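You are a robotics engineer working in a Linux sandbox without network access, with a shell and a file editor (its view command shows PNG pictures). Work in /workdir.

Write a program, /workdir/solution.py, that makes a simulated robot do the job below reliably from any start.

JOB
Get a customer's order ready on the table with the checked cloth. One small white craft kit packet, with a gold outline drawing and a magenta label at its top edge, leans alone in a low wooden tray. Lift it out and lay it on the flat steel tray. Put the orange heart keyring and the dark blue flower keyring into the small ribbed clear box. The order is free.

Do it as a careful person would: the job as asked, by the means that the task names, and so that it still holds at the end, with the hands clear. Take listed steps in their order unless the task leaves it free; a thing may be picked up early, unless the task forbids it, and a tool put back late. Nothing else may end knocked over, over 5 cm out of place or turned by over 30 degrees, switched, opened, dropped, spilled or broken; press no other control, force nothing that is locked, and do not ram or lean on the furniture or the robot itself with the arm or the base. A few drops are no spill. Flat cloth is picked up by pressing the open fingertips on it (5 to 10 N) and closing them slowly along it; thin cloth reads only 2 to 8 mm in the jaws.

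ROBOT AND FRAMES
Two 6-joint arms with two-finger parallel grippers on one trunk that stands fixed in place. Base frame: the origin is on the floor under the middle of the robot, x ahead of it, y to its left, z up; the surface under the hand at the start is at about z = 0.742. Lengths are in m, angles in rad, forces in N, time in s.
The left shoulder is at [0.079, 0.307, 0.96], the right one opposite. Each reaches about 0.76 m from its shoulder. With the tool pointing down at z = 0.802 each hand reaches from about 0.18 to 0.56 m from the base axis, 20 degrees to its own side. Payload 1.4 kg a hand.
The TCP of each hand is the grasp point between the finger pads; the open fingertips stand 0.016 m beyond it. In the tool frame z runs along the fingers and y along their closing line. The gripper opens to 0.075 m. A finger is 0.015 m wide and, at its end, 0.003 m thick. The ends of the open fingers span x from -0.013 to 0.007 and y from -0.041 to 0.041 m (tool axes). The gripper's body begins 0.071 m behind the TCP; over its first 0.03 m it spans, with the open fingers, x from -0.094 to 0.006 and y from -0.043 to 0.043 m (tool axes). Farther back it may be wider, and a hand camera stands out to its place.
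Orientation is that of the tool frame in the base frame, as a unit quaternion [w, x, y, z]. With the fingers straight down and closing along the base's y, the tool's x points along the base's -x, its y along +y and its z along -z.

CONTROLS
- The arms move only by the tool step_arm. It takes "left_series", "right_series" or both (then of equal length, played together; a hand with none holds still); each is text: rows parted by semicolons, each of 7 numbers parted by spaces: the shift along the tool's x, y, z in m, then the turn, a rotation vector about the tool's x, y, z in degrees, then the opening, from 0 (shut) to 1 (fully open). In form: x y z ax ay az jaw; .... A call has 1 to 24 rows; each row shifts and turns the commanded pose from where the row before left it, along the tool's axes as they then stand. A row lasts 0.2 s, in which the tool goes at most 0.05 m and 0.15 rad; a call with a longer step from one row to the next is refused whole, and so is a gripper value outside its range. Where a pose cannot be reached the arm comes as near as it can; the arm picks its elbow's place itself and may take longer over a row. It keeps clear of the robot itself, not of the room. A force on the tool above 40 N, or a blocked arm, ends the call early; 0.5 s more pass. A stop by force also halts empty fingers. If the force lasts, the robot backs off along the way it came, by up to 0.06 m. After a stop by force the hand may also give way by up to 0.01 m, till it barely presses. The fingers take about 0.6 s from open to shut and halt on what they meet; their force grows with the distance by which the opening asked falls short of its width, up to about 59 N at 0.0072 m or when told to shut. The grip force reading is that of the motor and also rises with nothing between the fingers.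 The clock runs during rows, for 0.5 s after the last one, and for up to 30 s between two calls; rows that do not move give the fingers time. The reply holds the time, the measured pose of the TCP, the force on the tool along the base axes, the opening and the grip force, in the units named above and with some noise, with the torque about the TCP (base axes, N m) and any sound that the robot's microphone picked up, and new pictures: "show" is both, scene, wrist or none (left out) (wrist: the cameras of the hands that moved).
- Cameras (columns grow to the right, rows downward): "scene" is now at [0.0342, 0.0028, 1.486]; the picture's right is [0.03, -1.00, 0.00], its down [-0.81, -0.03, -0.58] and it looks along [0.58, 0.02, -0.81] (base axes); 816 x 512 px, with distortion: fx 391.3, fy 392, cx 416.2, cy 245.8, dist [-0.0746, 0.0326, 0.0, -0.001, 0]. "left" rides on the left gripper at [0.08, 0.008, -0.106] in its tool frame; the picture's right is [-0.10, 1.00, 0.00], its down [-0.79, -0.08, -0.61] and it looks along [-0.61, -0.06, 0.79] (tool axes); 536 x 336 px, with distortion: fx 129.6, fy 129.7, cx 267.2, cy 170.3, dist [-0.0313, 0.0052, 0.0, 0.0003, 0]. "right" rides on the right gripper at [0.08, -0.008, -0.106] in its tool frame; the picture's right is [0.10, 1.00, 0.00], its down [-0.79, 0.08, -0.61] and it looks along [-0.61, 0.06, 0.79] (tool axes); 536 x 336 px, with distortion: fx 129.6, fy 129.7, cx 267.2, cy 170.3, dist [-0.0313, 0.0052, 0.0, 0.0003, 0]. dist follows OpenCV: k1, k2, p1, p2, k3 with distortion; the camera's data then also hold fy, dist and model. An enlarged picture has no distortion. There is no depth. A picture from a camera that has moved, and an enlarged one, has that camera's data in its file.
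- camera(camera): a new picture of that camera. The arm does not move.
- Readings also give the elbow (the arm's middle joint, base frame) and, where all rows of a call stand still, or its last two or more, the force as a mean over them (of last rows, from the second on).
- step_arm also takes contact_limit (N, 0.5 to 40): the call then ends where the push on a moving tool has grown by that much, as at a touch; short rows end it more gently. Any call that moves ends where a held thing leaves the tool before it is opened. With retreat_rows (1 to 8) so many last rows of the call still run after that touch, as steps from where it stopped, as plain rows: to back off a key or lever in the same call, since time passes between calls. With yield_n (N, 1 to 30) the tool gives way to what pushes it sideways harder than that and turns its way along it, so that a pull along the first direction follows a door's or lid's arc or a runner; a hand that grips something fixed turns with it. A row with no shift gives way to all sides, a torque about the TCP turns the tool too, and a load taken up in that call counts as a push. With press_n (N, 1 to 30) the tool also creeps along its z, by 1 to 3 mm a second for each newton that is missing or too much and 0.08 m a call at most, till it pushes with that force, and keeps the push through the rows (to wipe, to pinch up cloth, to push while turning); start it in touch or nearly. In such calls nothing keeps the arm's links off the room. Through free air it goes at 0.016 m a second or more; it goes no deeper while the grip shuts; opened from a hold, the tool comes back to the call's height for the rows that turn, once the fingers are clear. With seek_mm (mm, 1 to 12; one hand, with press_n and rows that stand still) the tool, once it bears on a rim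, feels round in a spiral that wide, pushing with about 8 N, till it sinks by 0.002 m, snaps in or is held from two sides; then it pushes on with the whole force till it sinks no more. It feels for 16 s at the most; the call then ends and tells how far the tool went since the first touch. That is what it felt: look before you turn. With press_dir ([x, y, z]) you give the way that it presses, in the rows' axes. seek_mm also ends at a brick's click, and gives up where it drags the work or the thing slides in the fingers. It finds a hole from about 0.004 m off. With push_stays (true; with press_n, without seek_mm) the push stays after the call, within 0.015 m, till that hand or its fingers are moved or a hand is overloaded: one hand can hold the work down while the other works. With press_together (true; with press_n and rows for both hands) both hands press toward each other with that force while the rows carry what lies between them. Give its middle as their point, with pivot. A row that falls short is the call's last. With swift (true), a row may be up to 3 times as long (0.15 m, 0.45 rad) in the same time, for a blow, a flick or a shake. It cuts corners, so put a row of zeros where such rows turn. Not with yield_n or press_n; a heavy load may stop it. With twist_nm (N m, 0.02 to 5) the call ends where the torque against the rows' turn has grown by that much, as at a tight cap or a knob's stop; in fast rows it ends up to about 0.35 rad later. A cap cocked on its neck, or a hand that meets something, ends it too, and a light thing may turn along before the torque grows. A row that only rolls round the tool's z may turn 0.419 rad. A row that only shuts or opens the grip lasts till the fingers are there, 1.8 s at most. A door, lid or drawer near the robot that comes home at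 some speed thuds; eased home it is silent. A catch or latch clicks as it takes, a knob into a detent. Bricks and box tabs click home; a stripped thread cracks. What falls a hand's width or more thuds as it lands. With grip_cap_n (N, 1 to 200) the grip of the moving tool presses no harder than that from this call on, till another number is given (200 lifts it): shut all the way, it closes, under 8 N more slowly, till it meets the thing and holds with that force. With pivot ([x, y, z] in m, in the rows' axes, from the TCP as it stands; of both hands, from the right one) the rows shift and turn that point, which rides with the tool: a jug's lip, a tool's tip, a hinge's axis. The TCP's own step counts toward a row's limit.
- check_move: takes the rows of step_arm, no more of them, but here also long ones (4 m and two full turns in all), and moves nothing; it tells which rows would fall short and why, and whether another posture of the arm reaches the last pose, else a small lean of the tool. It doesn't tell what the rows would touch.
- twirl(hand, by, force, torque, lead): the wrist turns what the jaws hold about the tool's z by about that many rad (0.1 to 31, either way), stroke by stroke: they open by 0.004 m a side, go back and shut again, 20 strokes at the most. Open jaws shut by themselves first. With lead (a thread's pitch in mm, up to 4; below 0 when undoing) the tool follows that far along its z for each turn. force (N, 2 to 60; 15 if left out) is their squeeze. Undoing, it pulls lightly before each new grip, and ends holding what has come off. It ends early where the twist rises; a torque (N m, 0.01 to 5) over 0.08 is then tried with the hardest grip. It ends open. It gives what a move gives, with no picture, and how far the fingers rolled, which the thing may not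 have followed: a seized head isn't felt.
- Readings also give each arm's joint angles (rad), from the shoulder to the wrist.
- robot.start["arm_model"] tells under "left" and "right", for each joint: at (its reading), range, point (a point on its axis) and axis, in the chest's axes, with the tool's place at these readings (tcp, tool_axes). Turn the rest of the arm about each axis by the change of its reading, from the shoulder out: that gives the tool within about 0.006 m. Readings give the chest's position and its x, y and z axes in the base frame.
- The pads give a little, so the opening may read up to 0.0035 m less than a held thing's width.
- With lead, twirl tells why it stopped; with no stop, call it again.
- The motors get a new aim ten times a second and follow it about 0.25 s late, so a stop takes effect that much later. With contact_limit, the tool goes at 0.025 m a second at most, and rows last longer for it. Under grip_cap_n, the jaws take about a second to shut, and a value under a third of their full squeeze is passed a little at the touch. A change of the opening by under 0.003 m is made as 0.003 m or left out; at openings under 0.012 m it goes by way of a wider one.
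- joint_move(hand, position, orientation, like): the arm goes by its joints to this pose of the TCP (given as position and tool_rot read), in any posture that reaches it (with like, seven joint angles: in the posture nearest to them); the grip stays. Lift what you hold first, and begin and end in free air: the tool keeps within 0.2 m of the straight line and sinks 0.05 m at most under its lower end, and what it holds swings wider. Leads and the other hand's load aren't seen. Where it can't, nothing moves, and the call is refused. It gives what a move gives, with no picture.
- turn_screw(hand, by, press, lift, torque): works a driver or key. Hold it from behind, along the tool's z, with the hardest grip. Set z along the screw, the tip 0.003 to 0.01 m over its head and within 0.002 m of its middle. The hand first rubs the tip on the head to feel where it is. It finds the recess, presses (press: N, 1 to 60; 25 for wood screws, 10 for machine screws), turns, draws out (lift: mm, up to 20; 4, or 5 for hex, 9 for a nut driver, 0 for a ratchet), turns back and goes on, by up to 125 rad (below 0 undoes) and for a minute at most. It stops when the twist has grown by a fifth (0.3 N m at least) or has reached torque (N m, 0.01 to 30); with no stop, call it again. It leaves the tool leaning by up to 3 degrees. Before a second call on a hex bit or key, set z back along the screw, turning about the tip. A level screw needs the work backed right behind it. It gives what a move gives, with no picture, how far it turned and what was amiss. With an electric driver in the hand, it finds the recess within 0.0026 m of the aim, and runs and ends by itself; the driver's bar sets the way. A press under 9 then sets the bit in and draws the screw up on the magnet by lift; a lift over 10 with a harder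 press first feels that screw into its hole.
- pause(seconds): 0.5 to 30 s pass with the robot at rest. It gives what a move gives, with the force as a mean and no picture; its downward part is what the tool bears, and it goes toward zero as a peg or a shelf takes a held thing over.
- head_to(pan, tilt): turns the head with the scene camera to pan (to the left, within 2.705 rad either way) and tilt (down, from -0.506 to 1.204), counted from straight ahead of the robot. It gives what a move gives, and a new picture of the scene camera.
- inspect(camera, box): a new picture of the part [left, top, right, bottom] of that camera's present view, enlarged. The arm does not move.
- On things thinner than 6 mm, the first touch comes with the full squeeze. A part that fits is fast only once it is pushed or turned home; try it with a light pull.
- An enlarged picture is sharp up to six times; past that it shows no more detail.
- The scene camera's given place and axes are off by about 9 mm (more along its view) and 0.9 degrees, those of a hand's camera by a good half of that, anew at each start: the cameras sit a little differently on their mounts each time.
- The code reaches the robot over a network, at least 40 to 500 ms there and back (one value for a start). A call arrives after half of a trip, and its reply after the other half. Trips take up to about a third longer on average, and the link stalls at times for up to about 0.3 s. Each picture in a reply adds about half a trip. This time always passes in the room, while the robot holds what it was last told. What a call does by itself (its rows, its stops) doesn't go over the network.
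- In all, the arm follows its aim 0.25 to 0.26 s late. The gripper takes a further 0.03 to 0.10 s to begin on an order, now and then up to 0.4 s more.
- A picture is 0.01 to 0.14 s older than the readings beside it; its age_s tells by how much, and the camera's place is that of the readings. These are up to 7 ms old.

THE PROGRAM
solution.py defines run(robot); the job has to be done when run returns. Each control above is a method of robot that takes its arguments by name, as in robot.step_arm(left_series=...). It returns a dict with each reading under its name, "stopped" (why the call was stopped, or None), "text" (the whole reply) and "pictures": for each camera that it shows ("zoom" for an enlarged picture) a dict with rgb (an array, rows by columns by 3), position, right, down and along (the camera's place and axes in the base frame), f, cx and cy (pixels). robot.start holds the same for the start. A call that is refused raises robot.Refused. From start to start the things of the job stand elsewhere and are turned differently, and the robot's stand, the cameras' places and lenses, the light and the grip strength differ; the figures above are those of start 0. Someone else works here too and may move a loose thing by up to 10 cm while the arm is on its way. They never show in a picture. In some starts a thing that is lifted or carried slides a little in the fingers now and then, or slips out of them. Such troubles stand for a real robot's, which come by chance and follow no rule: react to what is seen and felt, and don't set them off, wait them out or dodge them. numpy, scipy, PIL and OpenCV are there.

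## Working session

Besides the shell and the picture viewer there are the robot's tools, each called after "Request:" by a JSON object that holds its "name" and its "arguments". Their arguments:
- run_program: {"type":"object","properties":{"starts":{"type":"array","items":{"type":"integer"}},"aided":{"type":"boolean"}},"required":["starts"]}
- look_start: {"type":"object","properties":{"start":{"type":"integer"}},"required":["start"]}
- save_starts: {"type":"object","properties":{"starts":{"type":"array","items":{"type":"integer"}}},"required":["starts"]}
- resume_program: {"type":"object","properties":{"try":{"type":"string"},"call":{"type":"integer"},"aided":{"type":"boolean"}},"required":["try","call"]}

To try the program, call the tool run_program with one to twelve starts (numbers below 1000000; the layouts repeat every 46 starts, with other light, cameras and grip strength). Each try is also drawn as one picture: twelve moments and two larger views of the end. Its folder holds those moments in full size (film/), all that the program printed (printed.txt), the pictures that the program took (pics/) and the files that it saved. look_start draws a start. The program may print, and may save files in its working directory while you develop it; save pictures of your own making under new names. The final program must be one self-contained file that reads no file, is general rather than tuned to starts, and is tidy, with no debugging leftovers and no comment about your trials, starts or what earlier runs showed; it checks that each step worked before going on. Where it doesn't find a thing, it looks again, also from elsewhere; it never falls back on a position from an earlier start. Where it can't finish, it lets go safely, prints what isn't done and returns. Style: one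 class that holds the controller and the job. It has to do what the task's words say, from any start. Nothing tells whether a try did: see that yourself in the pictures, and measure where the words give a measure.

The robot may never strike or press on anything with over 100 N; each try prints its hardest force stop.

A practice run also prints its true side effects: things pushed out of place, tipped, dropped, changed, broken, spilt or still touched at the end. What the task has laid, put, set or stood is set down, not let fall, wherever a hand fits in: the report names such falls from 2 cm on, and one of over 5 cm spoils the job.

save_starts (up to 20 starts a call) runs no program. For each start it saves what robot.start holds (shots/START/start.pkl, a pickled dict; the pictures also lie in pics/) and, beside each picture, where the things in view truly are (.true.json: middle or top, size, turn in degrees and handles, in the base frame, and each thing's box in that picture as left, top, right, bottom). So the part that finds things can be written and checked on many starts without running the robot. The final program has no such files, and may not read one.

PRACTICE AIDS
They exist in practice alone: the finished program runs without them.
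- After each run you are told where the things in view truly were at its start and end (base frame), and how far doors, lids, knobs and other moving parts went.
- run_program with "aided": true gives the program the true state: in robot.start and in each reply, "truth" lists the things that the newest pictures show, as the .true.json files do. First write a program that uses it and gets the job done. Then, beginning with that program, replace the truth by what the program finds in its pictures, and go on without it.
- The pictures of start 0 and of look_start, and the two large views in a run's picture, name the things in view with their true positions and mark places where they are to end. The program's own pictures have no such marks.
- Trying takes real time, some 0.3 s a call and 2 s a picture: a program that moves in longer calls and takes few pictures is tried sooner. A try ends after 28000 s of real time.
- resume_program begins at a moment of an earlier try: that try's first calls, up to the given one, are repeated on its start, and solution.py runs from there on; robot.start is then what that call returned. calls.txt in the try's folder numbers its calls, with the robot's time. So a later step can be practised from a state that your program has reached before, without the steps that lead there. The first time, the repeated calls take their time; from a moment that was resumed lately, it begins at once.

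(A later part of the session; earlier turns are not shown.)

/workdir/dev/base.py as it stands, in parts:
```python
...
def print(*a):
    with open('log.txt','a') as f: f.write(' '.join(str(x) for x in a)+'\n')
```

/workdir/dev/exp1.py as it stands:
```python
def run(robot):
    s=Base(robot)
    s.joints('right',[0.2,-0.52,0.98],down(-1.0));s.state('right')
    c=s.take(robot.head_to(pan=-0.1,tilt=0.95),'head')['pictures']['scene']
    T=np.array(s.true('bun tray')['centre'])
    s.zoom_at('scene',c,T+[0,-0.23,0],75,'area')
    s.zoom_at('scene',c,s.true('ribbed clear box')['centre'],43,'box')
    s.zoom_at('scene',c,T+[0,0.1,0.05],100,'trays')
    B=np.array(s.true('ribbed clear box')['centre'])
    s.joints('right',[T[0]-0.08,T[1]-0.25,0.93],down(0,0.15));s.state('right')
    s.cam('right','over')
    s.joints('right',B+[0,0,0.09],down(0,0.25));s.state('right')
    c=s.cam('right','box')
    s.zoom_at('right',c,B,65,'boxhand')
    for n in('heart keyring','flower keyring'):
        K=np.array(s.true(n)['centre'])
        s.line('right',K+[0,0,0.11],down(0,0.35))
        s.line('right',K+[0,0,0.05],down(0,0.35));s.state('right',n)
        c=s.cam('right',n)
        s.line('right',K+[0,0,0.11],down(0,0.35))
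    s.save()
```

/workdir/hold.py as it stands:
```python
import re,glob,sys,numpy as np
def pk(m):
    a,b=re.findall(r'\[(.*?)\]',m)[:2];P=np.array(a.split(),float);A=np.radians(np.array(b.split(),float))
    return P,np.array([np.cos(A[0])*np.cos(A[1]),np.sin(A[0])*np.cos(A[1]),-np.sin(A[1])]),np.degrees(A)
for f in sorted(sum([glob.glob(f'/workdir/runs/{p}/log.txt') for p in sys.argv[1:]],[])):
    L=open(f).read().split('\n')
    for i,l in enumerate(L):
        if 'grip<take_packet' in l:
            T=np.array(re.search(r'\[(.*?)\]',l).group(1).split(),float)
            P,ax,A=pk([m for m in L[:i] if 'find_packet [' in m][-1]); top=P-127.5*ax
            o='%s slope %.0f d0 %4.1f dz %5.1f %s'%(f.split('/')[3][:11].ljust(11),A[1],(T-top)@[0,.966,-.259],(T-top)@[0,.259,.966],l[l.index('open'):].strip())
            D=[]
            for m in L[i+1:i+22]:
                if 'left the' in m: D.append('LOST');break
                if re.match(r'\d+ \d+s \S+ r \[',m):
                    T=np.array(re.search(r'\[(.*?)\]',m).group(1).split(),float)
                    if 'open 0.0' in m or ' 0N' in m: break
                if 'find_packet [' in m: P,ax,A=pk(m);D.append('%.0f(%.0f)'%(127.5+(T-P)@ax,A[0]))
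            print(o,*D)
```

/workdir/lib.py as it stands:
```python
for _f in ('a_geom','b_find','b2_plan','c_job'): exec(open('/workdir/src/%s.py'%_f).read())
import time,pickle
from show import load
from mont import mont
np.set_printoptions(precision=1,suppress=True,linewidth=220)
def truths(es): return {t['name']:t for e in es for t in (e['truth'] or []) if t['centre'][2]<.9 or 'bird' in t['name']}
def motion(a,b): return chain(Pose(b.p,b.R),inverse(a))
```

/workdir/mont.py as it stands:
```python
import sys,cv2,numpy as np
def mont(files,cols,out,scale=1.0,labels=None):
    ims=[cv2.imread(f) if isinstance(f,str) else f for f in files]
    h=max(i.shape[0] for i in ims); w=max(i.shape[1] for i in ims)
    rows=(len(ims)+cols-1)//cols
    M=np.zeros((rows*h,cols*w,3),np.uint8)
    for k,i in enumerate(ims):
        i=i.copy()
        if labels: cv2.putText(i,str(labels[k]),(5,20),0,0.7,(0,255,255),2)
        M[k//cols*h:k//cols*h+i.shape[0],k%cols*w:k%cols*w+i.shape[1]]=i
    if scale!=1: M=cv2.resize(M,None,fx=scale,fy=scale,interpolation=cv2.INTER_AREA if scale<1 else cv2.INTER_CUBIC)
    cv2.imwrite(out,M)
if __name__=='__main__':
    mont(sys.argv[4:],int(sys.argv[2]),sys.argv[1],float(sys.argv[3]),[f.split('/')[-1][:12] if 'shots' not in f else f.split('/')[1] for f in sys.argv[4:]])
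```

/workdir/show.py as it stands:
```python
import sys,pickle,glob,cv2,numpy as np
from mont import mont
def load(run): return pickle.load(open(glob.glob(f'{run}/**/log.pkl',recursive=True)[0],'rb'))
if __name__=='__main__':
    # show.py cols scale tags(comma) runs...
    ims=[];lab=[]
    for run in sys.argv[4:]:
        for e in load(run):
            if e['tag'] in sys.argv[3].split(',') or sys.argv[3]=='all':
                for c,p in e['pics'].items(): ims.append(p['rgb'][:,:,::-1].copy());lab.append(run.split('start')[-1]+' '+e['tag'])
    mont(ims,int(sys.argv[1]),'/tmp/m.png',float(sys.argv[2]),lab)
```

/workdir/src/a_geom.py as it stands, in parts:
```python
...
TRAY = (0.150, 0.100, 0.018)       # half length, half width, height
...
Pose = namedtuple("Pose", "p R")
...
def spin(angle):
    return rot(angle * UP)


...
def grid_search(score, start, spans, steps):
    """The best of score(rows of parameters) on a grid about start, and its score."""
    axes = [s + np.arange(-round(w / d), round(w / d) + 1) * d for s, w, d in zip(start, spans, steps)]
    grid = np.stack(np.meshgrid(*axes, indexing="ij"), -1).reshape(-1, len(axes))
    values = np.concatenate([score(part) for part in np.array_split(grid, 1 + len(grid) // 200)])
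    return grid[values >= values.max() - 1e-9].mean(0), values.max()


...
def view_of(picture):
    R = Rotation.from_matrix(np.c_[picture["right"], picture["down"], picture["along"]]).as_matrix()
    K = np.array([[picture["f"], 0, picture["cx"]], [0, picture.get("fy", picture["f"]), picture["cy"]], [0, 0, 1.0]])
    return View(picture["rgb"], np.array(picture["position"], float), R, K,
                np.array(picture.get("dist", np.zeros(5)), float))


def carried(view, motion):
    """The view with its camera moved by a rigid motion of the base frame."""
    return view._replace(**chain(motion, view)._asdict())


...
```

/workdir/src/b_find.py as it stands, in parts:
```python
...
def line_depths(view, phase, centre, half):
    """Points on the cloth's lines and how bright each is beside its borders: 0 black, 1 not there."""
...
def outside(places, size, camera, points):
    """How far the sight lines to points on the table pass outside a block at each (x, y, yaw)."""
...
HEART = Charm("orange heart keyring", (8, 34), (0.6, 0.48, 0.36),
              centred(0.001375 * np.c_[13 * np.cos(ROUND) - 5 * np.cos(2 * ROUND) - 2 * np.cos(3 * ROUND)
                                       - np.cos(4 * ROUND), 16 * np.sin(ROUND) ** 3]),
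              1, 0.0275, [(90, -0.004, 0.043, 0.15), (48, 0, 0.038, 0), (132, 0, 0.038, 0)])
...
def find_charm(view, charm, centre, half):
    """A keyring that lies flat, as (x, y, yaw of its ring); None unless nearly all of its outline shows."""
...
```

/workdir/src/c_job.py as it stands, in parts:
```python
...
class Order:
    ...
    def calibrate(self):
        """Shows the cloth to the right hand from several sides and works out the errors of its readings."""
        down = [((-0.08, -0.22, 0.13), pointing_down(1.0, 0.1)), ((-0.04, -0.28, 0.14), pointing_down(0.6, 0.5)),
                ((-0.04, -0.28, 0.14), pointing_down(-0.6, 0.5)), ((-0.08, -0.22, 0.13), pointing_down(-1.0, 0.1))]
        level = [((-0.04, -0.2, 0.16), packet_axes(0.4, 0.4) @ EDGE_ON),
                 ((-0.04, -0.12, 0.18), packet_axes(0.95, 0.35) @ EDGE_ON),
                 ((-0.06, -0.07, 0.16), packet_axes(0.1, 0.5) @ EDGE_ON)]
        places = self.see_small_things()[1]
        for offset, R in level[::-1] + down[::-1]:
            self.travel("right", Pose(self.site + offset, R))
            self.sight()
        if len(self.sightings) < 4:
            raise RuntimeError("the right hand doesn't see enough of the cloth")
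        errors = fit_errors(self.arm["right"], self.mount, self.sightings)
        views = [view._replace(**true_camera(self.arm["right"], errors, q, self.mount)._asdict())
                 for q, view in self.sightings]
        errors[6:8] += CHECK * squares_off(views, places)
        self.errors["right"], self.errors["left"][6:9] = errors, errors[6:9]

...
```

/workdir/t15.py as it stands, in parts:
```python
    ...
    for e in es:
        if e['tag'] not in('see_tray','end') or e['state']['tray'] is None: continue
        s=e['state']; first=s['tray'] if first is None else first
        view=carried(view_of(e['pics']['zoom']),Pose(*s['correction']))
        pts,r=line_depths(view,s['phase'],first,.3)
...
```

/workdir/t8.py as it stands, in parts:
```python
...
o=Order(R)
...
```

```bash
cd /workdir
cat > t16.py <<'E'
from lib import *
import glob,json
old=find_tray
def new(view, phase, centre, reach, known=None):
    points, ratios = line_depths(view, phase, centre, reach + 0.2)
    clear = ratios < 0.5
    ends = points[np.abs(np.convolve(clear, np.repeat([1, -1], 5), "same")) == 5]

    def score(places, band=0.005, every=1):
        on_border = np.clip(1 - np.abs(outside(places, TRAY, view.p, ends)) / band, 0, 1)
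        return on_border.sum(1) - 0.1 * every * (outside(places, TRAY, view.p, points[clear][::every]) < -band).sum(1)

    place, _ = grid_search(lambda places: score(places, 0.012, 4), [*centre[:2], 0], [reach, reach, 0.5], [0.007, 0.007, 0.07])
    place, best = grid_search(score, place, [0.009, 0.009, 0.06], [0.001, 0.001, 0.01])
    return place,best,(score(known[None])[0] if known is not None else 0)
if __name__=='__main__':
  for f in sorted(glob.glob('runs/01[2-8]_*/log.pkl')):
    es=load(f[:-8]); first=None; out=[]; T=truths(es[:12])
    e0=[e for e in es if e['tag']=='see_small_things'][0]; v=carried(view_of(e0['pics']['zoom']),Pose(*e0['state']['correction']))
    t=[t for t in e0['truth'] if t['name']=='heart keyring' and t['centre'][2]<.8][0]
    h=find_charm(v,HEART,np.array(t['centre']),.08)[:2]-(t['centre']+spin(np.radians(t['yaw']))@[0,-.0081,0])[:2]
    for e in es:
        if e['tag'] not in('see_tray','end'): continue
        s=e['state']; view=carried(view_of(e['pics']['zoom']),Pose(*s['correction'])); tr=[t for t in e['truth'] if t['name']=='bun tray']
        if not tr: continue
        true=np.array(tr[0]['centre'][:2])+h
        t0=time.time();p,b,k=new(view,s['phase'],np.array([.5,.03]),.14,first); dt=time.time()-t0
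        if first is None: first=p; o=old(view,s['phase'],np.array([.5,.03]),.14); out.append('old %s |'%np.round(1e3*(o[:2]-true)).astype(int))
        out.append('%s %.1f %.0f/%.0f'%(np.round(1e3*(p[:2]-true)).astype(int),np.degrees(p[2]),b,k))
    print(f[5:-8],*out[:2],'...',out[-1],'%.1fs'%dt)
E
python3 t16.py
```

```text
012_start13 old [-1  0] | [1 3] 0.0 17/0 ... [0 2] 0.0 12/10 1.3s
012_start2 old [-3  0] | [5 2] 0.0 17/0 ... [6 2] 0.0 12/12 1.8s
012_start3 old [-1  2] | [6 1] -0.6 18/0 ... [0 2] 0.0 12/8 0.7s
012_start4 old [0 0] | [2 4] 0.6 16/0 ... [2 3] 0.0 16/15 1.4s
012_start5 old [1 2] | [7 2] 0.0 15/0 ... [0 4] 0.0 12/6 0.7s
012_start6 old [1 1] | [2 3] 0.6 13/0 ... [1 3] 0.0 11/10 0.9s
012_start8 old [3 1] | [5 2] 0.0 16/0 ... [2 2] 0.0 11/9 0.8s
015_start50 old [1 1] | [3 3] 0.0 15/0 ... [2 5] 0.0 7/6 1.2s
015_start56 old [0 0] | [2 2] 0.0 15/0 ... [3 3] 0.0 10/9 1.4s
015_start59 old [0 1] | [1 2] 0.0 17/0 ... [1 2] 0.0 13/13 1.9s
015_start63 old [0 0] | [1 3] 0.6 17/0 ... [2 3] 0.6 14/14 1.5s
015_start65 old [-2  0] | [7 2] -0.6 15/0 ... [-2  3] 1.1 9/6 1.5s
015_start73 old [-2  1] | [1 3] 0.0 18/0 ... [ 1 -6] -0.6 10/7 1.4s
015_start77 old [-2  1] | [0 2] 0.0 17/0 ... [1 2] 0.0 11/11 1.3s
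016_start47 old [-1 24] | [1 3] 0.6 14/0 ... [ 2 -1] -1.1 10/10 1.3s
016_start48 old [-2  1] | [3 1] -0.6 18/0 ... [7 1] 0.0 9/8 1.3s
016_start49 old [-2  1] | [2 2] 0.0 18/0 ... [3 2] 0.0 12/12 1.3s
016_start51 old [1 2] | [7 3] 0.0 15/0 ... [7 2] 0.6 9/9 1.4s
016_start54 old [2 2] | [1 3] 0.0 18/0 ... [2 3] 0.6 5/4 1.4s
016_start57 old [0 1] | [4 3] 0.0 16/0 ... [3 2] 0.6 9/8 1.5s
016_start58 old [0 1] | [2 2] 0.0 14/0 ... [2 2] 0.0 11/11 1.1s
016_start60 old [2 0] | [1 3] 0.0 13/0 ... [1 2] 0.0 9/9 1.2s
016_start61 old [0 1] | [1 2] 0.0 18/0 ... [1 2] 0.0 13/12 1.5s
016_start62 old [0 1] | [2 2] 0.0 17/0 ... [0 0] 0.0 14/12 1.4s
017_start13 old [-2  1] | [1 3] 0.0 17/0 ... [1 4] 0.6 12/12 1.4s
018_start5 old [0 1] | [3 3] 0.0 18/0 ... [-1  4] 0.0 11/9 1.1s
```

```bash
cd /workdir && ls && cat build.sh && wc -l src/*.py && cat src/a_geom.py
```

```text
ak.py
build.sh
dev
ds.py
ed.py
g1.py
g10.py
g11.py
g12.py
g13.py
g14.py
g2.py
g3.py
g4.py
g5.py
g6.py
g7.py
g8.py
g9.py
hold.py
kin.py
lg.sh
lib.py
mont.py
pics
runs
shots
show.py
sm.py
solution.py
src
src_v1
start0
t1.py
t10.py
t11.py
t12.py
t13.py
t14.py
t15.py
t16.py
t2.py
t3.py
t4.py
t5.py
t6.py
t7.py
t8.py
t9.py
tab.py
#!/bin/bash
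# build.sh final | build.sh MODE
cd /workdir
cat src/a_geom.py src/b_find.py src/b2_plan.py src/c_job.py > solution.py
if [ "$1" != final ]; then cat dev/hook.py >> solution.py; echo "MODE = '$1'" >> solution.py; fi
python3 -c "import solution"
  316 src/a_geom.py
   86 src/b2_plan.py
  234 src/b_find.py
  526 src/c_job.py
 1162 total
"""Gets an order ready: the leaning packet onto the steel tray, two keyrings into the clear box.

The checked cloth is the measuring grid: its lines give the true pose of every camera, and with
that the true pose of the right hand. Things are found in the pictures before every step.
"""
from collections import namedtuple

import cv2
import numpy as np
from scipy import ndimage
from scipy.optimize import least_squares
from scipy.spatial.transform import Rotation

TABLE = 0.742                      # height of the cloth
CHECK = 0.0461                     # spacing of its lines
TRAY = (0.150, 0.100, 0.018)       # half length, half width, height
BOX = (0.0425, 0.0425, 0.050)
PACKET = (0.100, 0.1275, 0.007)    # half width, half length, thickness
TIP = 0.016                        # fingertips beyond the TCP
SPAN = 0.075                       # widest opening
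DROP = 0.012                       # height over the table at which a keyring is let go in the box
JOINTS = [0, 1, 3, 4, 5, 6]        # the joints that move
SLACK = np.array([0.003, 0.010, 0.006, 0.004, 0.004, 0.004])   # by how much each trails its command
UP = np.array([0.0, 0.0, 1.0])

Pose = namedtuple("Pose", "p R")
View = namedtuple("View", "rgb p R K dist")
Arm = namedtuple("Arm", "at limits points axes tool")


# ---------------------------------------------------------------- geometry

def rot(vector):
    return Rotation.from_rotvec(vector).as_matrix()


def rotvec(matrix):
    return Rotation.from_matrix(matrix).as_rotvec()


def spin(angle):
    return rot(angle * UP)


def norm(vector):
    return float(np.linalg.norm(vector))


def wrap(value, period):
    return (value + period / 2) % period - period / 2


def chain(a, b):
    """Pose b, given in the frame of a, in the frame that a is given in."""
    return Pose(a.p + a.R @ b.p, a.R @ b.R)


def inverse(a):
    return Pose(-a.R.T @ a.p, a.R.T)


def placed(pose, points):
    """Points, given in the frame of the pose, in the frame that the pose is given in."""
    return pose.p + np.asarray(points) @ pose.R.T


def shifted(pose, shift):
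    return Pose(pose.p + shift, pose.R)


def blend(a, b, part):
    return Pose(a.p + part * (b.p - a.p), a.R @ rot(part * rotvec(a.R.T @ b.R)))


def pointing_down(yaw, lean):
    """Tool axes with the fingers down and their tips leaning out towards the heading yaw."""
    return spin(yaw) @ rot([0, -lean, 0]) @ np.diag([-1.0, 1.0, -1.0])


def grid_search(score, start, spans, steps):
    """The best of score(rows of parameters) on a grid about start, and its score."""
    axes = [s + np.arange(-round(w / d), round(w / d) + 1) * d for s, w, d in zip(start, spans, steps)]
    grid = np.stack(np.meshgrid(*axes, indexing="ij"), -1).reshape(-1, len(axes))
    values = np.concatenate([score(part) for part in np.array_split(grid, 1 + len(grid) // 200)])
    return grid[values >= values.max() - 1e-9].mean(0), values.max()


# ---------------------------------------------------------------- kinematics

def arm_of(start, hand):
    model, chest = start["arm_model"][hand], np.array(start["chest position"])
    axes = np.array(model["axis"])[JOINTS]
    tool = Pose(chest + model["tcp"], Rotation.from_matrix(np.array(model["tool_axes"]).T).as_matrix())
    return Arm(np.array(model["at"])[JOINTS], np.array(model["range"])[JOINTS],
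               chest + np.array(model["point"])[JOINTS], axes / np.linalg.norm(axes, axis=1)[:, None], tool)


def forward(arm, q):
    """The tool's pose at the joint angles q, and the Jacobian there."""
    R, t, points, axes = np.eye(3), np.zeros(3), [], []
    for point, axis, turn in zip(arm.points, arm.axes, rot(arm.axes * (q - arm.at)[:, None])):
        points.append(R @ point + t)
        axes.append(R @ axis)
        t, R = t + R @ (point - turn @ point), R @ turn
    pose = chain(Pose(t, R), arm.tool)
    return pose, np.r_[np.cross(axes, pose.p - np.array(points)).T, np.array(axes).T]


def solve(arm, goal, q):
    """Joint angles near q that reach the goal, their limits aside; None if it is too far."""
    weight = np.array([1, 1, 1, 0.2, 0.2, 0.2])
    for _ in range(40):
        pose, jacobian = forward(arm, q)
        error = weight * np.r_[goal.p - pose.p, rotvec(goal.R @ pose.R.T)]
        if norm(error) < 2e-5:
            return q
        J = weight[:, None] * jacobian
        step = J.T @ np.linalg.solve(J @ J.T + 1e-5 * np.eye(6), error)
        q = q + step * min(1, 0.4 / np.abs(step).max())
    return None


def posture(arm, goal):
    """The joint angles for the goal that are farthest from their limits; None if it is too far."""
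    middle = arm.limits.mean(1)
    found = [solve(arm, goal, np.array([0, 0.6, 1.6, 0.3, 1.57, roll])) for roll in (0, -1.6, 1.6)]
    return max((q if q is None else middle + wrap(q - middle, 2 * np.pi) for q in found), key=lambda q: leeway(arm, q))


def leeway(arm, q):
    """The least angle left to a joint's limit; a stretched elbow counts as such a limit."""
    if q is None:
        return -np.inf
    return min((q - arm.limits[:, 0]).min(), (arm.limits[:, 1] - q).min(), 0.3 * (q[2] - 0.55))


def true_tool(arm, errors, q):
    """The tool's true pose at the joint readings q.

    The errors are six offsets of the readings, the shift of the base against the cloth's grid,
    and the turn and shift of the hand's camera on its mount.
    """
    return shifted(forward(arm, q + errors[:6])[0], errors[6:9])


def true_camera(arm, errors, q, mount):
    return chain(true_tool(arm, errors, q), Pose(mount.p + errors[12:], rot(errors[9:12]) @ mount.R))


def fit_errors(arm, mount, sightings, errors=None):
    """The errors that explain where the cloth showed the camera to be, at some joint readings.

    The cloth repeats itself, so a first fit goes by turns and heights alone; that tells the square.
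    """
    spread = np.repeat([0.05, 0.01, 0.004, 0.01, 0.006], [6, 2, 1, 3, 3])

    def misses(x, weights):
        rows = []
        for q, seen in sightings:
            camera = true_camera(arm, x, q, mount)
            rows.append(np.r_[1000 * wrap(seen.p - camera.p, CHECK * np.array([1, 1, 9])),
                              170 * rotvec(seen.R @ camera.R.T)])
        return np.r_[(weights * np.array(rows)).ravel(), x / spread]

    weights = np.ones((len(sightings), 6))
    if errors is None:
        errors = least_squares(misses, np.zeros(15), args=(weights * [0, 0, 1, 1, 1, 1],), loss="soft_l1").x
        off = misses(errors, weights)[:-15].reshape(-1, 6)[:, :2] / 1000
        errors[6:8] = np.angle(np.exp(2j * np.pi * off / CHECK).sum(0)) * CHECK / (2 * np.pi)
    else:
        weights[-1] = 3
    return least_squares(misses, errors, args=(weights,), loss="soft_l1").x


# ---------------------------------------------------------------- cameras

def view_of(picture):
    R = Rotation.from_matrix(np.c_[picture["right"], picture["down"], picture["along"]]).as_matrix()
    K = np.array([[picture["f"], 0, picture["cx"]], [0, picture.get("fy", picture["f"]), picture["cy"]], [0, 0, 1.0]])
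    return View(picture["rgb"], np.array(picture["position"], float), R, K,
                np.array(picture.get("dist", np.zeros(5)), float))


def carried(view, motion):
    """The view with its camera moved by a rigid motion of the base frame."""
    return view._replace(**chain(motion, view)._asdict())


def project(view, points):
    local = (np.asarray(points, float) - view.p) @ view.R
    depth = np.maximum(local[..., 2], 1e-4)
    x, y = local[..., 0] / depth, local[..., 1] / depth
    k1, k2, p1, p2, _ = view.dist
    r2 = np.minimum(x * x + y * y, 9)
    gain = 1 + k1 * r2 + k2 * r2 * r2
    u = x * gain + 2 * p1 * x * y + p2 * (r2 + 2 * x * x)
    v = y * gain + 2 * p2 * x * y + p1 * (r2 + 2 * y * y)
    return np.stack([u * view.K[0, 0] + view.K[0, 2], v * view.K[1, 1] + view.K[1, 2]], -1)


def rays(view, pixels):
    flat = cv2.undistortPoints(np.asarray(pixels, float).reshape(-1, 1, 2), view.K, view.dist)[:, 0]
    return np.c_[flat, np.ones(len(flat))] @ view.R.T


def at_height(origin, directions, z):
    return origin + directions * (z - origin[2]) / np.minimum(directions[..., 2:], -1e-6)


def sample(view, points):
    """The colours at a 2-D array of points in space, and which of them are in the picture."""
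    pixels = np.clip(project(view, points), -1e4, 1e4).astype(np.float32)
    inside = ((pixels > 1) & (pixels < np.array(view.rgb.shape[1::-1]) - 2)).all(-1)
    colours = cv2.remap(view.rgb.astype(np.float32), pixels, None, cv2.INTER_LINEAR, borderMode=cv2.BORDER_REPLICATE)
    return colours, inside


def patch(centre, half, z, step=0.001):
    """A level square of points, rows along x and columns along y."""
    ticks = np.arange(-half, half + step / 2, step)
    x, y = np.meshgrid(centre[0] + ticks, centre[1] + ticks, indexing="ij")
    return np.stack([x, y, np.full(x.shape, z)], -1)


def hue_mask(rgb, low, high, saturation):
    hsv = cv2.cvtColor(np.asarray(rgb, np.float32) / 255, cv2.COLOR_RGB2HSV)
    return (hsv[..., 0] > low) & (hsv[..., 0] < high) & (hsv[..., 1] > saturation) & (hsv[..., 2] > 0.07)


# ---------------------------------------------------------------- the cloth as a measuring grid

def cloth_strokes(view, centre, half):
    """Short straight pieces of the cloth's lines: the axis each keeps constant, and its two ends."""
    points = patch(centre, half, TABLE)
    colours, usable = sample(view, points)
    soft = cv2.GaussianBlur(colours, (0, 0), 4)
    usable &= np.ptp(soft, axis=2) < 0.3 * (soft.max(2) + 5)
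    usable = ndimage.minimum_filter(usable, 9)
    families, ends = [], []
    for axis in (0, 1):
        grey, where, ok = (np.moveaxis(a, axis, 0) for a in (colours.mean(2), points, usable))
        fine, wide = ndimage.gaussian_filter(grey, (1.0, 2.0)), ndimage.gaussian_filter(grey, (1.8, 2.0))
        dim, bright = np.sort([np.roll(fine, 7, 0), np.roll(fine, -7, 0)], axis=0)
        line = ok & (wide < np.roll(wide, 1, 0)) & (wide <= np.roll(wide, -1, 0))
        line &= (fine < 0.8 * dim) & (dim > 0.7 * bright) & (dim > 18)
        line[:8] = line[-8:] = False
        i, j = np.nonzero(line)
        labels = cv2.connectedComponents(line.astype(np.uint8))[1][i, j]
        before, here, after = wide[i - 1, j], wide[i, j], wide[i + 1, j]
        found = where[i, j]
        found[:, axis] += 0.0005 * (before - after) / (before - 2 * here + after + 1e-9)
        for label in np.nonzero(np.bincount(labels) >= 18)[0]:
            run = found[labels == label]
            run = run[np.argsort(run[:, 1 - axis])][2:-2]
            for piece in np.array_split(run, max(1, len(run) // 30)):
                along = piece[:, 1 - axis] - piece[:, 1 - axis].mean()
                fit = np.polyfit(along, piece[:, axis], 1)
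                if abs(fit[0]) < 0.4 and np.std(piece[:, axis] - np.polyval(fit, along)) < 0.0006:
                    piece[:, axis] = np.polyval(fit, along)
                    families.append(axis)
                    ends.append(piece[[0, -1]])
    return np.array(families, int), np.array(ends).reshape(-1, 2, 3)


def squared_up(families, directions):
    """The turn of the camera that sets the strokes along the base's axes, and which strokes agree."""
    units = directions / np.linalg.norm(directions, axis=2, keepdims=True)
    normals = np.cross(units[:, 0], units[:, 1])
    length = np.linalg.norm(normals, axis=1)
    weight, turn = np.sqrt(length / np.median(length)), np.zeros(3)

    def slant(x):
        return (normals @ rot(x).T)[np.arange(len(families)), 1 - families] / length

    for scale in (0.06, 0.02, 0.008):
        turn = least_squares(lambda x: np.r_[weight * slant(x), 0.02 * x], turn, loss="cauchy", f_scale=scale).x
    return rot(turn), np.abs(slant(turn)) < 0.03


def register(view, centre, half, phase=None, pivot=None):
    """The view with its camera where the cloth shows it to be, and the phase of the cloth's lines.

    A wrongly turned camera is taken to have turned about the pivot. None if too little cloth shows.
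    """
    for _ in range(2):
        families, ends = cloth_strokes(view, centre, half)
        if np.bincount(families, minlength=2).min() < 6:
            return None
        turn, agree = squared_up(families, ends - view.p)
        families, ends = families[agree], ends[agree]
        if np.bincount(families, minlength=2).min() < 6:
            return None
        directions, index = (ends - view.p) @ turn.T, np.arange(len(families))
        p = view.p.copy() if pivot is None else pivot + turn @ (view.p - pivot)
        weight = 1 / np.maximum((directions ** 2).sum(2) / (p[2] - TABLE), 0.15)
        weight /= weight.max()

        def across(origin, towards):
            return at_height(origin, towards, TABLE)[index, :, families]

        heights = p[2] + np.arange(-0.03, 0.0301, 0.0005)
        waves = np.array([(weight * np.exp(2j * np.pi * across(np.r_[p[:2], z], directions) / CHECK)).sum(1)
                          for z in heights]) @ np.eye(2)[families]
        best = np.abs(waves).sum(1).argmax()
        seen = np.angle(waves[best]) * CHECK / (2 * np.pi)
        phase = seen if phase is None else phase
        p = np.r_[p[:2] - wrap(seen - phase, CHECK), heights[best]]

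        def misses(x):
            off = across(p + x[3:], directions @ rot(x[:3]).T) - phase[families][:, None]
            return (1000 * weight * wrap(off, CHECK)).ravel()

        fit = least_squares(misses, np.zeros(6), loss="cauchy", f_scale=0.4, x_scale=[1, 1, 1, 0.2, 0.2, 0.2])
        view, pivot = view._replace(p=p + fit.x[3:], R=rot(fit.x[:3]) @ turn @ view.R), None
    return (view, phase) if np.mean(np.abs(fit.fun / weight.ravel()) < 1.5) > 0.8 else None
```

```bash
cd /workdir && cat src/b_find.py
```

```text
# ---------------------------------------------------------------- the tray and the box

def line_depths(view, phase, centre, half):
    """Points on the cloth's lines and how bright each is beside its borders: 0 black, 1 not there."""
    points, ratios = [], []
    for axis in (0, 1):
        lines = np.arange(np.ceil((centre[axis] - half - phase[axis]) / CHECK),
                          (centre[axis] + half - phase[axis]) / CHECK) * CHECK + phase[axis]
        along = centre[1 - axis] + np.arange(-half, half, 0.0015)
        along = along[np.abs(wrap(along - phase[1 - axis], CHECK)) > 0.003]
        spots = np.full((len(lines) * len(along), 1, 3), TABLE)
        spots[:, 0, axis], spots[:, 0, 1 - axis] = np.repeat(lines, len(along)), np.tile(along, len(lines))
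        across = np.array([-6, -5, -1, -0.5, 0, 0.5, 1, 5, 6])[:, None] * np.eye(3)[axis] / 1000
        colours, inside = sample(view, spots + across)
        grey = colours.mean(2)
        border = np.minimum(grey[:, :2].mean(1), grey[:, -2:].mean(1))
        points.append(spots[inside.all(1), 0])
        ratios.append(((grey[:, 2:-2].min(1) + 1) / (border + 1))[inside.all(1)])
    return np.concatenate(points), np.concatenate(ratios)


def outside(places, size, camera, points):
    """How far the sight lines to points on the table pass outside a block at each (x, y, yaw)."""
    half_ray = (camera - points)[:, :2] * size[2] / (camera[2] - TABLE) / 2
    cos, sin = np.cos(places[:, 2:]), np.sin(places[:, 2:])
    dx, dy = points[:, 0] + half_ray[:, 0] - places[:, :1], points[:, 1] + half_ray[:, 1] - places[:, 1:2]
    x, y = cos * dx + sin * dy, cos * dy - sin * dx
    rx, ry = cos * half_ray[:, 0] + sin * half_ray[:, 1], cos * half_ray[:, 1] - sin * half_ray[:, 0]
    sideways = (np.abs(x * ry - y * rx) - size[0] * np.abs(ry) - size[1] * np.abs(rx)) / (np.hypot(rx, ry) + 1e-9)
    return np.maximum(np.maximum(np.abs(x) - size[0] - np.abs(rx), np.abs(y) - size[1] - np.abs(ry)), sideways)


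def block_score(size, camera, points, within, around, band):
    """Scores places of a block by the marks of the points that it hides and of those next to it."""
    def score(places):
        gap = outside(places, size, camera, points)
        hidden = np.clip(0.5 - gap / 0.002, 0, 1)
        return hidden @ within + ((1 - hidden) * np.clip(1 - gap / band, 0, 1)) @ around
    return score


def find_tray(view, phase, centre, reach, known=None):
    """The steel tray as (x, y, yaw): the block of its size at which the cloth's lines end.

    A known place is kept if it fits nearly as well, since the packet may hide some of the tray's sides.
    """
    points, ratios = line_depths(view, phase, centre, reach + 0.2)
    clear = 1.0 * (ratios < 0.5)
    spots, ones = points[ratios < 0.5], np.ones(int(clear.sum()))
    rough = block_score(TRAY, view.p, spots[::3], -ones[::3], ones[::3], 0.025)
    place, _ = grid_search(rough, [*centre[:2], 0], [reach, reach, 0.5], [0.008, 0.008, 0.1])
    fine = block_score(TRAY, view.p, spots, -ones, ones, 0.010)
    place, best = grid_search(fine, place, [0.012, 0.012, 0.08], [0.002, 0.002, 0.01])
    if known is not None and fine(known[None])[0] > 0.6 * best:
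        return known
    gap = outside(place[None], TRAY, view.p, points)[0]
    bordered, crossed = clear[(gap > 0) & (gap < 0.012)], clear[gap < -0.012]
    return place if len(bordered) > 40 and bordered.mean() > 0.3 and crossed.mean() < 0.05 else None


def find_box(view, phase, centre, reach):
    """The clear box as (x, y, yaw): the block of its size through which the cloth's lines look pale."""
    points, ratios = line_depths(view, phase, centre, reach + 0.16)
    clear, pale = ratios < 0.5, (ratios >= 0.5) & (ratios < 0.93)
    within, around = np.select([clear, pale], [-2.0, 1.0], 0.2), 1.0 * clear
    rough = block_score(BOX, view.p, points[::4], within[::4], around[::4], 0.02)
    place, _ = grid_search(rough, [*centre[:2], 0], [reach, reach, 0.6], [0.008, 0.008, 0.3])
    fine = block_score(BOX, view.p, points, within, around, 0.008)
    place, _ = grid_search(fine, place, [0.009, 0.009, 0.78], [0.003, 0.003, 0.098])
    place, _ = grid_search(fine, place, [0.004, 0.004, 0.1], [0.001, 0.001, 0.02])
    gap = outside(place[None], BOX, view.p, points)[0]
    hidden, beside = gap < -0.002, (gap > 0.002) & (gap < 0.015)
    if hidden.sum() < 60 or beside.sum() < 30:
        return None
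    return place if clear[hidden].mean() < 0.1 and pale[hidden].mean() > 0.3 and clear[beside].mean() > 0.4 else None


# ---------------------------------------------------------------- the keyrings

Charm = namedtuple("Charm", "name hue saturations outline symmetry ring grips")
RING = 0.0105   # radius of a key ring
ROUND = np.linspace(0, 2 * np.pi, 120, endpoint=False)


def centred(outline):
    moments = cv2.moments(outline.astype(np.float32))
    return outline - np.array([moments["m10"], moments["m01"]]) / moments["m00"]


# Outlines lie about their centroids, with the ring on the x axis. A grip is the direction in which
# the jaws close (degrees), how far to the left of the centroid they do, the width there and a rating.
HEART = Charm("orange heart keyring", (8, 34), (0.6, 0.48, 0.36),
              centred(0.001375 * np.c_[13 * np.cos(ROUND) - 5 * np.cos(2 * ROUND) - 2 * np.cos(3 * ROUND)
                                       - np.cos(4 * ROUND), 16 * np.sin(ROUND) ** 3]),
              1, 0.0275, [(90, -0.004, 0.043, 0.15), (48, 0, 0.038, 0), (132, 0, 0.038, 0)])
FLOWER = Charm("dark blue flower keyring", (205, 250), (0.45, 0.33, 0.22),
               (0.0172 + 0.0032 * np.cos(5 * (ROUND + np.pi / 2)))[:, None] * np.c_[np.cos(ROUND), np.sin(ROUND)],
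               5, 0.0275, [(90, 0, 0.039, 0.05), (54, 0, 0.039, 0), (126, 0, 0.039, 0)])


def ring_direction(view, charm, middle):
    """The direction from a keyring's middle in which the edges in the picture run most nearly round a ring."""
    angles = ROUND[:, None, None] + np.linspace(-2.1, 2.1, 45)[:, None]
    radii = RING + np.arange(-6, 7) * 0.0005
    x = middle[0] + charm.ring * np.cos(ROUND)[:, None, None] + radii * np.cos(angles)
    y = middle[1] + charm.ring * np.sin(ROUND)[:, None, None] + radii * np.sin(angles)
    points = np.stack([x, y, np.full(x.shape, TABLE + 0.003)], -1).reshape(-1, len(radii), 3)
    grey = ndimage.gaussian_filter(np.log(sample(view, points)[0].mean(2).reshape(x.shape) + 10), (0, 0.5, 1))
    along, across = ((slope ** 2).mean(2) for slope in np.gradient(grey, 1, 0.5, axis=(1, 2)))
    return ROUND[((across - along) / (across + along + 1e-4)).mean(1).argmax()]


def find_charm(view, charm, centre, half):
    """A keyring that lies flat, as (x, y, yaw of its ring); None unless nearly all of its outline shows."""
    area = 1e6 * cv2.contourArea(charm.outline.astype(np.float32))
    points = patch(centre, half, TABLE + 0.004)
    colours, inside = sample(view, points)
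    blobs = []
    for saturation in charm.saturations:
        labels = ndimage.label(ndimage.binary_opening(hue_mask(colours, *charm.hue, saturation) & inside))[0]
        blobs += [labels == k for k, size in enumerate(np.bincount(labels.ravel())) if 0.75 * area < size < 1.7 * area]
    best, place = 0.72, None
    for blob in blobs:
        pixel = np.array(ndimage.center_of_mass(blob))
        for yaw in np.arange(0, 2 * np.pi / charm.symmetry, 0.04):
            shape = np.zeros(blob.shape, np.uint8)
            corners = (pixel + 1040 * charm.outline @ spin(yaw)[:2, :2].T)[:, ::-1]
            cv2.fillPoly(shape, [np.round(16 * corners).astype(np.int32)], 1, shift=4)
            overlap = np.count_nonzero(shape & blob) / np.count_nonzero(shape | blob)
            if overlap > best:
                best, place = overlap, np.r_[points[blob].mean(0)[:2], yaw]
    if place is not None and charm.symmetry > 1:
        place[2] = ring_direction(view, charm, place)
    return place


def squares_off(views, places):
    """By how many squares of the cloth the views must be shifted to show the keyrings at their places."""
    votes = []
    for view in views:
        for charm in (HEART, FLOWER):
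            seen = find_charm(view, charm, places[charm.name], 0.08) if charm.name in places else None
            if seen is not None and norm(wrap((places[charm.name] - seen)[:2], CHECK)) < 0.008:
                votes.append((places[charm.name] - seen)[:2] / CHECK)
    return np.round(np.median(votes, axis=0)) if votes else np.zeros(2)


def shows_in_box(view, charm, box):
    """Whether a good part of the keyring's colour shows on the floor of the box."""
    points = patch((0, 0), BOX[0] - 0.004, TABLE + 0.01) @ spin(box[2]).T + np.r_[box[:2], 0]
    colours, inside = sample(view, points)
    return np.count_nonzero(hue_mask(colours, *charm.hue, charm.saturations[-1]) & inside) > 300


# ---------------------------------------------------------------- the packet
# Its frame lies in the middle of its face: x across it, y down from the top edge, z out of the face.

LABEL = np.array([[0.0335, -0.1275, 0], [0.1186, -0.1275, 0], [0.1186, -0.072, 0], [0.0335, -0.072, 0]])
BORDER = np.array([[-0.0667, -0.0717, 0], [0.0667, -0.0717, 0], [0.0667, 0.0879, 0], [-0.0667, 0.0879, 0]])


def side_points(corners, count):
    """Points along the sides of a quadrangle, and the outward direction at each."""
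    sides = np.roll(corners, -1, 0) - corners
    points = corners[:, None] + np.linspace(0.06, 0.94, count)[:, None] * sides[:, None]
    outward = np.cross(sides, UP) / np.linalg.norm(sides, axis=1)[:, None]
    return points.reshape(-1, 3), np.repeat(outward, count, 0)


def track_packet(view, pose, ties=None):
    """Draws a guess of the packet's pose onto its label and gold border; also the share of each found.

    ties(pose) gives further misses, in mm, from what the packet is known to rest on.
    """
    (label, label_out), (border, border_out) = side_points(LABEL, 12), side_points(BORDER, 28)
    points, outward = np.r_[label, border], np.r_[label_out, border_out]
    on_label = np.arange(len(points)) < len(label)
    for width in (0.012, 0.006, 0.003, 0.002):
        here, beside, ahead = (project(view, placed(pose, points + 0.001 * way))
                               for way in (0, outward, np.cross(outward, UP)))
        along, across = ahead - here, beside - here
        scale = np.abs(along[:, 0] * across[:, 1] - along[:, 1] * across[:, 0]) / np.linalg.norm(along, axis=1)
        stretch = np.clip(0.8 * view.K[0, 0] * 0.001 / norm(pose.p - view.p) / (scale + 1e-9), 1, 4)
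        offsets = stretch[:, None] * np.arange(-width - 0.002, width + 0.0021, 0.00025)
        local = points[:, None] + offsets[..., None] * outward[:, None]
        colours, inside = sample(view, placed(pose, local))
        red, green, blue = np.moveaxis(ndimage.gaussian_filter1d(colours, 1.5, axis=1), 2, 0)
        total = red + green + blue + 20
        magenta, gold = (np.minimum(red, blue) - green) / total, (green - blue) / total
        edge = np.where(magenta[:, 4:-12] - magenta[:, 12:-4] > 0.04, magenta[:, 6:-10] - magenta[:, 10:-6], 0)
        ridge = gold[:, 8:-8] - np.maximum(gold[:, :-16], gold[:, 16:])
        strength = np.where(on_label[:, None], edge, ridge) * inside.all(1)[:, None]
        found = strength.max(1) > 0.012
        if found.sum() < 20:
            return pose, 0.0, 0.0
        sight = (placed(pose, local[np.arange(len(points)), 8 + strength.argmax(1)]) - view.p)[found]

        def misses(x):
            R, p = rot(x[:3]) @ pose.R, pose.p + x[3:]
            origin, direction = (view.p - p) @ R, sight @ R
            on_face = origin - direction * origin[2] / direction[:, 2:]
            off = 1000 * ((on_face - points[found]) * outward[found]).sum(1) / stretch[found]
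            limit = 150 * width
            return np.r_[limit * np.sign(off) * np.sqrt(np.log1p((off / limit) ** 2)), 3 * x[:3], 20 * x[3:],
                         ties(Pose(p, R)) if ties else []]

        fit = least_squares(misses, np.zeros(6), x_scale=[1, 1, 1, 0.1, 0.1, 0.1], max_nfev=30)
        pose = Pose(pose.p + fit.x[3:], rot(fit.x[:3]) @ pose.R)
    found[found] = np.abs(fit.fun[:found.sum()]) < 0.43
    return pose, found[on_label].mean(), found[~on_label].mean()


def label_outlines(view):
    """Convex outlines of the largest magenta areas in the picture."""
    mask = hue_mask(cv2.GaussianBlur(view.rgb, (0, 0), 1), 295, 343, 0.42).astype(np.uint8)
    contours = cv2.findContours(mask, cv2.RETR_EXTERNAL, cv2.CHAIN_APPROX_NONE)[0]
    hulls = sorted((cv2.convexHull(c) for c in contours), key=cv2.contourArea, reverse=True)
    return [hull for hull in hulls[:6] if cv2.contourArea(hull) > 60]


def find_packet(view, guesses=(), ties=None):
    """The packet's pose, from the guesses and from every way that a magenta area can be its label."""
    guesses = list(guesses)
    for hull in label_outlines(view)[:3]:
        corners = cv2.approxPolyDP(hull, 0.03 * cv2.arcLength(hull, True), True)[::-1, 0].astype(float)
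        for turn in range(4 if len(corners) == 4 else 0):
            _, turns, shifts, errors = cv2.solvePnPGeneric(LABEL, np.roll(corners, turn, 0), view.K, view.dist,
                                                           flags=cv2.SOLVEPNP_IPPE)
            guesses += [chain(view, Pose(t.ravel(), rot(r.ravel()))) for r, t in zip(turns, shifts)]
    facing = [g for g in guesses if g.R[:, 2] @ (view.p - g.p) > 0 and TABLE - 0.1 < g.p[2] < TABLE + 0.4]
    fits = [fit for fit in (track_packet(view, g, ties) for g in facing)
            if fit[1] > 0.4 and fit[2] > (0.2 if ties else 0.4)]
    return track_packet(view, max(fits, key=lambda fit: fit[1] + 2 * fit[2])[0], ties)[0] if fits else None
```

```bash
cd /workdir && cat src/b2_plan.py; cat t16.py
```

```text
# ---------------------------------------------------------------- room for the hand

LEANS = np.radians([2, 12, 22, 32, 40])


def hand_points(opening):
    """Points on the outside of a gripper, in its tool frame."""
    depth = np.linspace(0, 0.072, 13)
    back = np.interp(depth, [0, 0.02, 0.04, 0.06, 0.072], [-0.005, -0.023, -0.041, -0.064, -0.094])
    thick = np.interp(depth, [0, 0.02, 0.04, 0.06, 0.072], [0.003, 0.007, 0.012, 0.019, 0.024])
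    fingers = [[x, side * (opening / 2 + t), TIP - d] for d, b, t in zip(depth, back, thick)
               for x in np.linspace(0.007, b, 4) for side in (1, -1)]
    rail = [[x, y, -0.063] for x in np.linspace(-0.094, 0.007, 5) for y in np.linspace(-0.05, 0.05, 5)]
    camera = [[0.085 + x, y, -0.115 + z] for x in (-0.018, 0.018) for y in (-0.026, 0.026) for z in (-0.018, 0.018)]
    return np.array(fingers + rail + camera)


def lying(place, z=TABLE):
    """The pose of a thing that lies at (x, y, yaw)."""
    return Pose(np.r_[place[:2], z], spin(place[2]))


def gap_to(place, size, points):
    """The least distance of the points from a block that stands on the table; below 0 inside it."""
    excess = np.abs(placed(inverse(lying(place)), points)) - size
    return (np.linalg.norm(np.maximum(excess, 0), axis=1) + np.minimum(excess.max(1), 0)).min()


def ease_merit(ease):
    """Rates the leeway of the joints: none is bad, and more than 0.15 rad is no better."""
    return 5 * min(ease, 0.15) + 40 * min(ease - 0.02, 0)


def charm_points(charm):
    """The outline of a keyring with its ring, in its own frame."""
    ring = [charm.ring, 0] + RING * np.c_[np.cos(ROUND), np.sin(ROUND)]
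    flat = np.r_[charm.outline[::5], ring[::15]]
    return np.c_[flat, np.full(len(flat), 0.0035)]


def pinches(charm):
    """Ways to take a keyring off the table: the tool's pose in its frame, its width there, a rating."""
    for closing, aside, width, rating in charm.grips:
        middle = spin(np.radians(closing)) @ [0, aside, 0]
        for heading in np.radians([closing - 90, closing + 90]):
            for lean in LEANS:
                R = pointing_down(heading, lean)
                ahead, behind = min(0.0045 / np.tan(lean), 0.012 * np.cos(lean)), 0.0045 * np.tan(lean)
                corner = middle + spin(heading) @ [(behind - ahead) / 2, 0, 0]
                yield hung(corner, [0.007, 0, TIP], R), width, rating - 3 * (lean - 0.25) ** 2


def touches(point):
    """Ways to set the fingertips down on a point."""
    return [hung(point, [0.007, 0, TIP], pointing_down(heading, lean)) for heading in ROUND[::10] for lean in LEANS[1:]]


def drops(box, load, opening):
    """Ways to hold a load (points in the tool frame) low in the box: the tool's pose, and the room left."""
    points = np.r_[load, hand_points(opening)]
    for heading in box[2] + np.arange(4) * np.pi / 2:
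        for lean in LEANS:
            R = pointing_down(heading, lean)
            local = points @ (spin(-box[2]) @ R).T
            bottom = local[:, 2].min()
            inside = local[local[:, 2] - bottom < BOX[2] - DROP + 0.004, :2]
            middle = (inside.max(0) + inside.min(0)) / 2
            position = placed(lying(box), np.r_[-middle, DROP - bottom])
            yield Pose(position, R), BOX[0] - 0.002 - np.ptp(inside, axis=0).max() / 2


def packet_axes(heading, slope):
    """The packet's axes when it runs from its top edge towards the heading, downhill by the slope."""
    return spin(heading - np.pi / 2) @ rot([-slope, 0, 0])


def packet_angles(pose):
    """The heading and the slope of a packet."""
    x, y, z = pose.R[:, 1]
    return np.arctan2(y, x), -np.arcsin(z)


def hung(point, local, R):
    """The pose with the axes R whose own point local lies at the given point."""
    return Pose(point - R @ local, R)
from lib import *
import glob,json
old=find_tray
def new(view, phase, centre, reach, known=None):
    points, ratios = line_depths(view, phase, centre, reach + 0.2)
    clear = ratios < 0.5
    ends = points[np.abs(np.convolve(clear, np.repeat([1, -1], 5), "same")) == 5]

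    def score(places, band=0.005, every=1):
        on_border = np.clip(1 - np.abs(outside(places, TRAY, view.p, ends)) / band, 0, 1)
        return on_border.sum(1) - 0.1 * every * (outside(places, TRAY, view.p, points[clear][::every]) < -band).sum(1)

    place, _ = grid_search(lambda places: score(places, 0.012, 4), [*centre[:2], 0], [reach, reach, 0.5], [0.007, 0.007, 0.07])
    place, best = grid_search(score, place, [0.009, 0.009, 0.06], [0.001, 0.001, 0.01])
    return place,best,(score(known[None])[0] if known is not None else 0)
if __name__=='__main__':
  for f in sorted(glob.glob('runs/01[2-8]_*/log.pkl')):
    es=load(f[:-8]); first=None; out=[]; T=truths(es[:12])
    e0=[e for e in es if e['tag']=='see_small_things'][0]; v=carried(view_of(e0['pics']['zoom']),Pose(*e0['state']['correction']))
    t=[t for t in e0['truth'] if t['name']=='heart keyring' and t['centre'][2]<.8][0]
    h=find_charm(v,HEART,np.array(t['centre']),.08)[:2]-(t['centre']+spin(np.radians(t['yaw']))@[0,-.0081,0])[:2]
    for e in es:
        if e['tag'] not in('see_tray','end'): continue
        s=e['state']; view=carried(view_of(e['pics']['zoom']),Pose(*s['correction'])); tr=[t for t in e['truth'] if t['name']=='bun tray']
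        if not tr: continue
        true=np.array(tr[0]['centre'][:2])+h
        t0=time.time();p,b,k=new(view,s['phase'],np.array([.5,.03]),.14,first); dt=time.time()-t0
        if first is None: first=p; o=old(view,s['phase'],np.array([.5,.03]),.14); out.append('old %s |'%np.round(1e3*(o[:2]-true)).astype(int))
        out.append('%s %.1f %.0f/%.0f'%(np.round(1e3*(p[:2]-true)).astype(int),np.degrees(p[2]),b,k))
    print(f[5:-8],*out[:2],'...',out[-1],'%.1fs'%dt)
```

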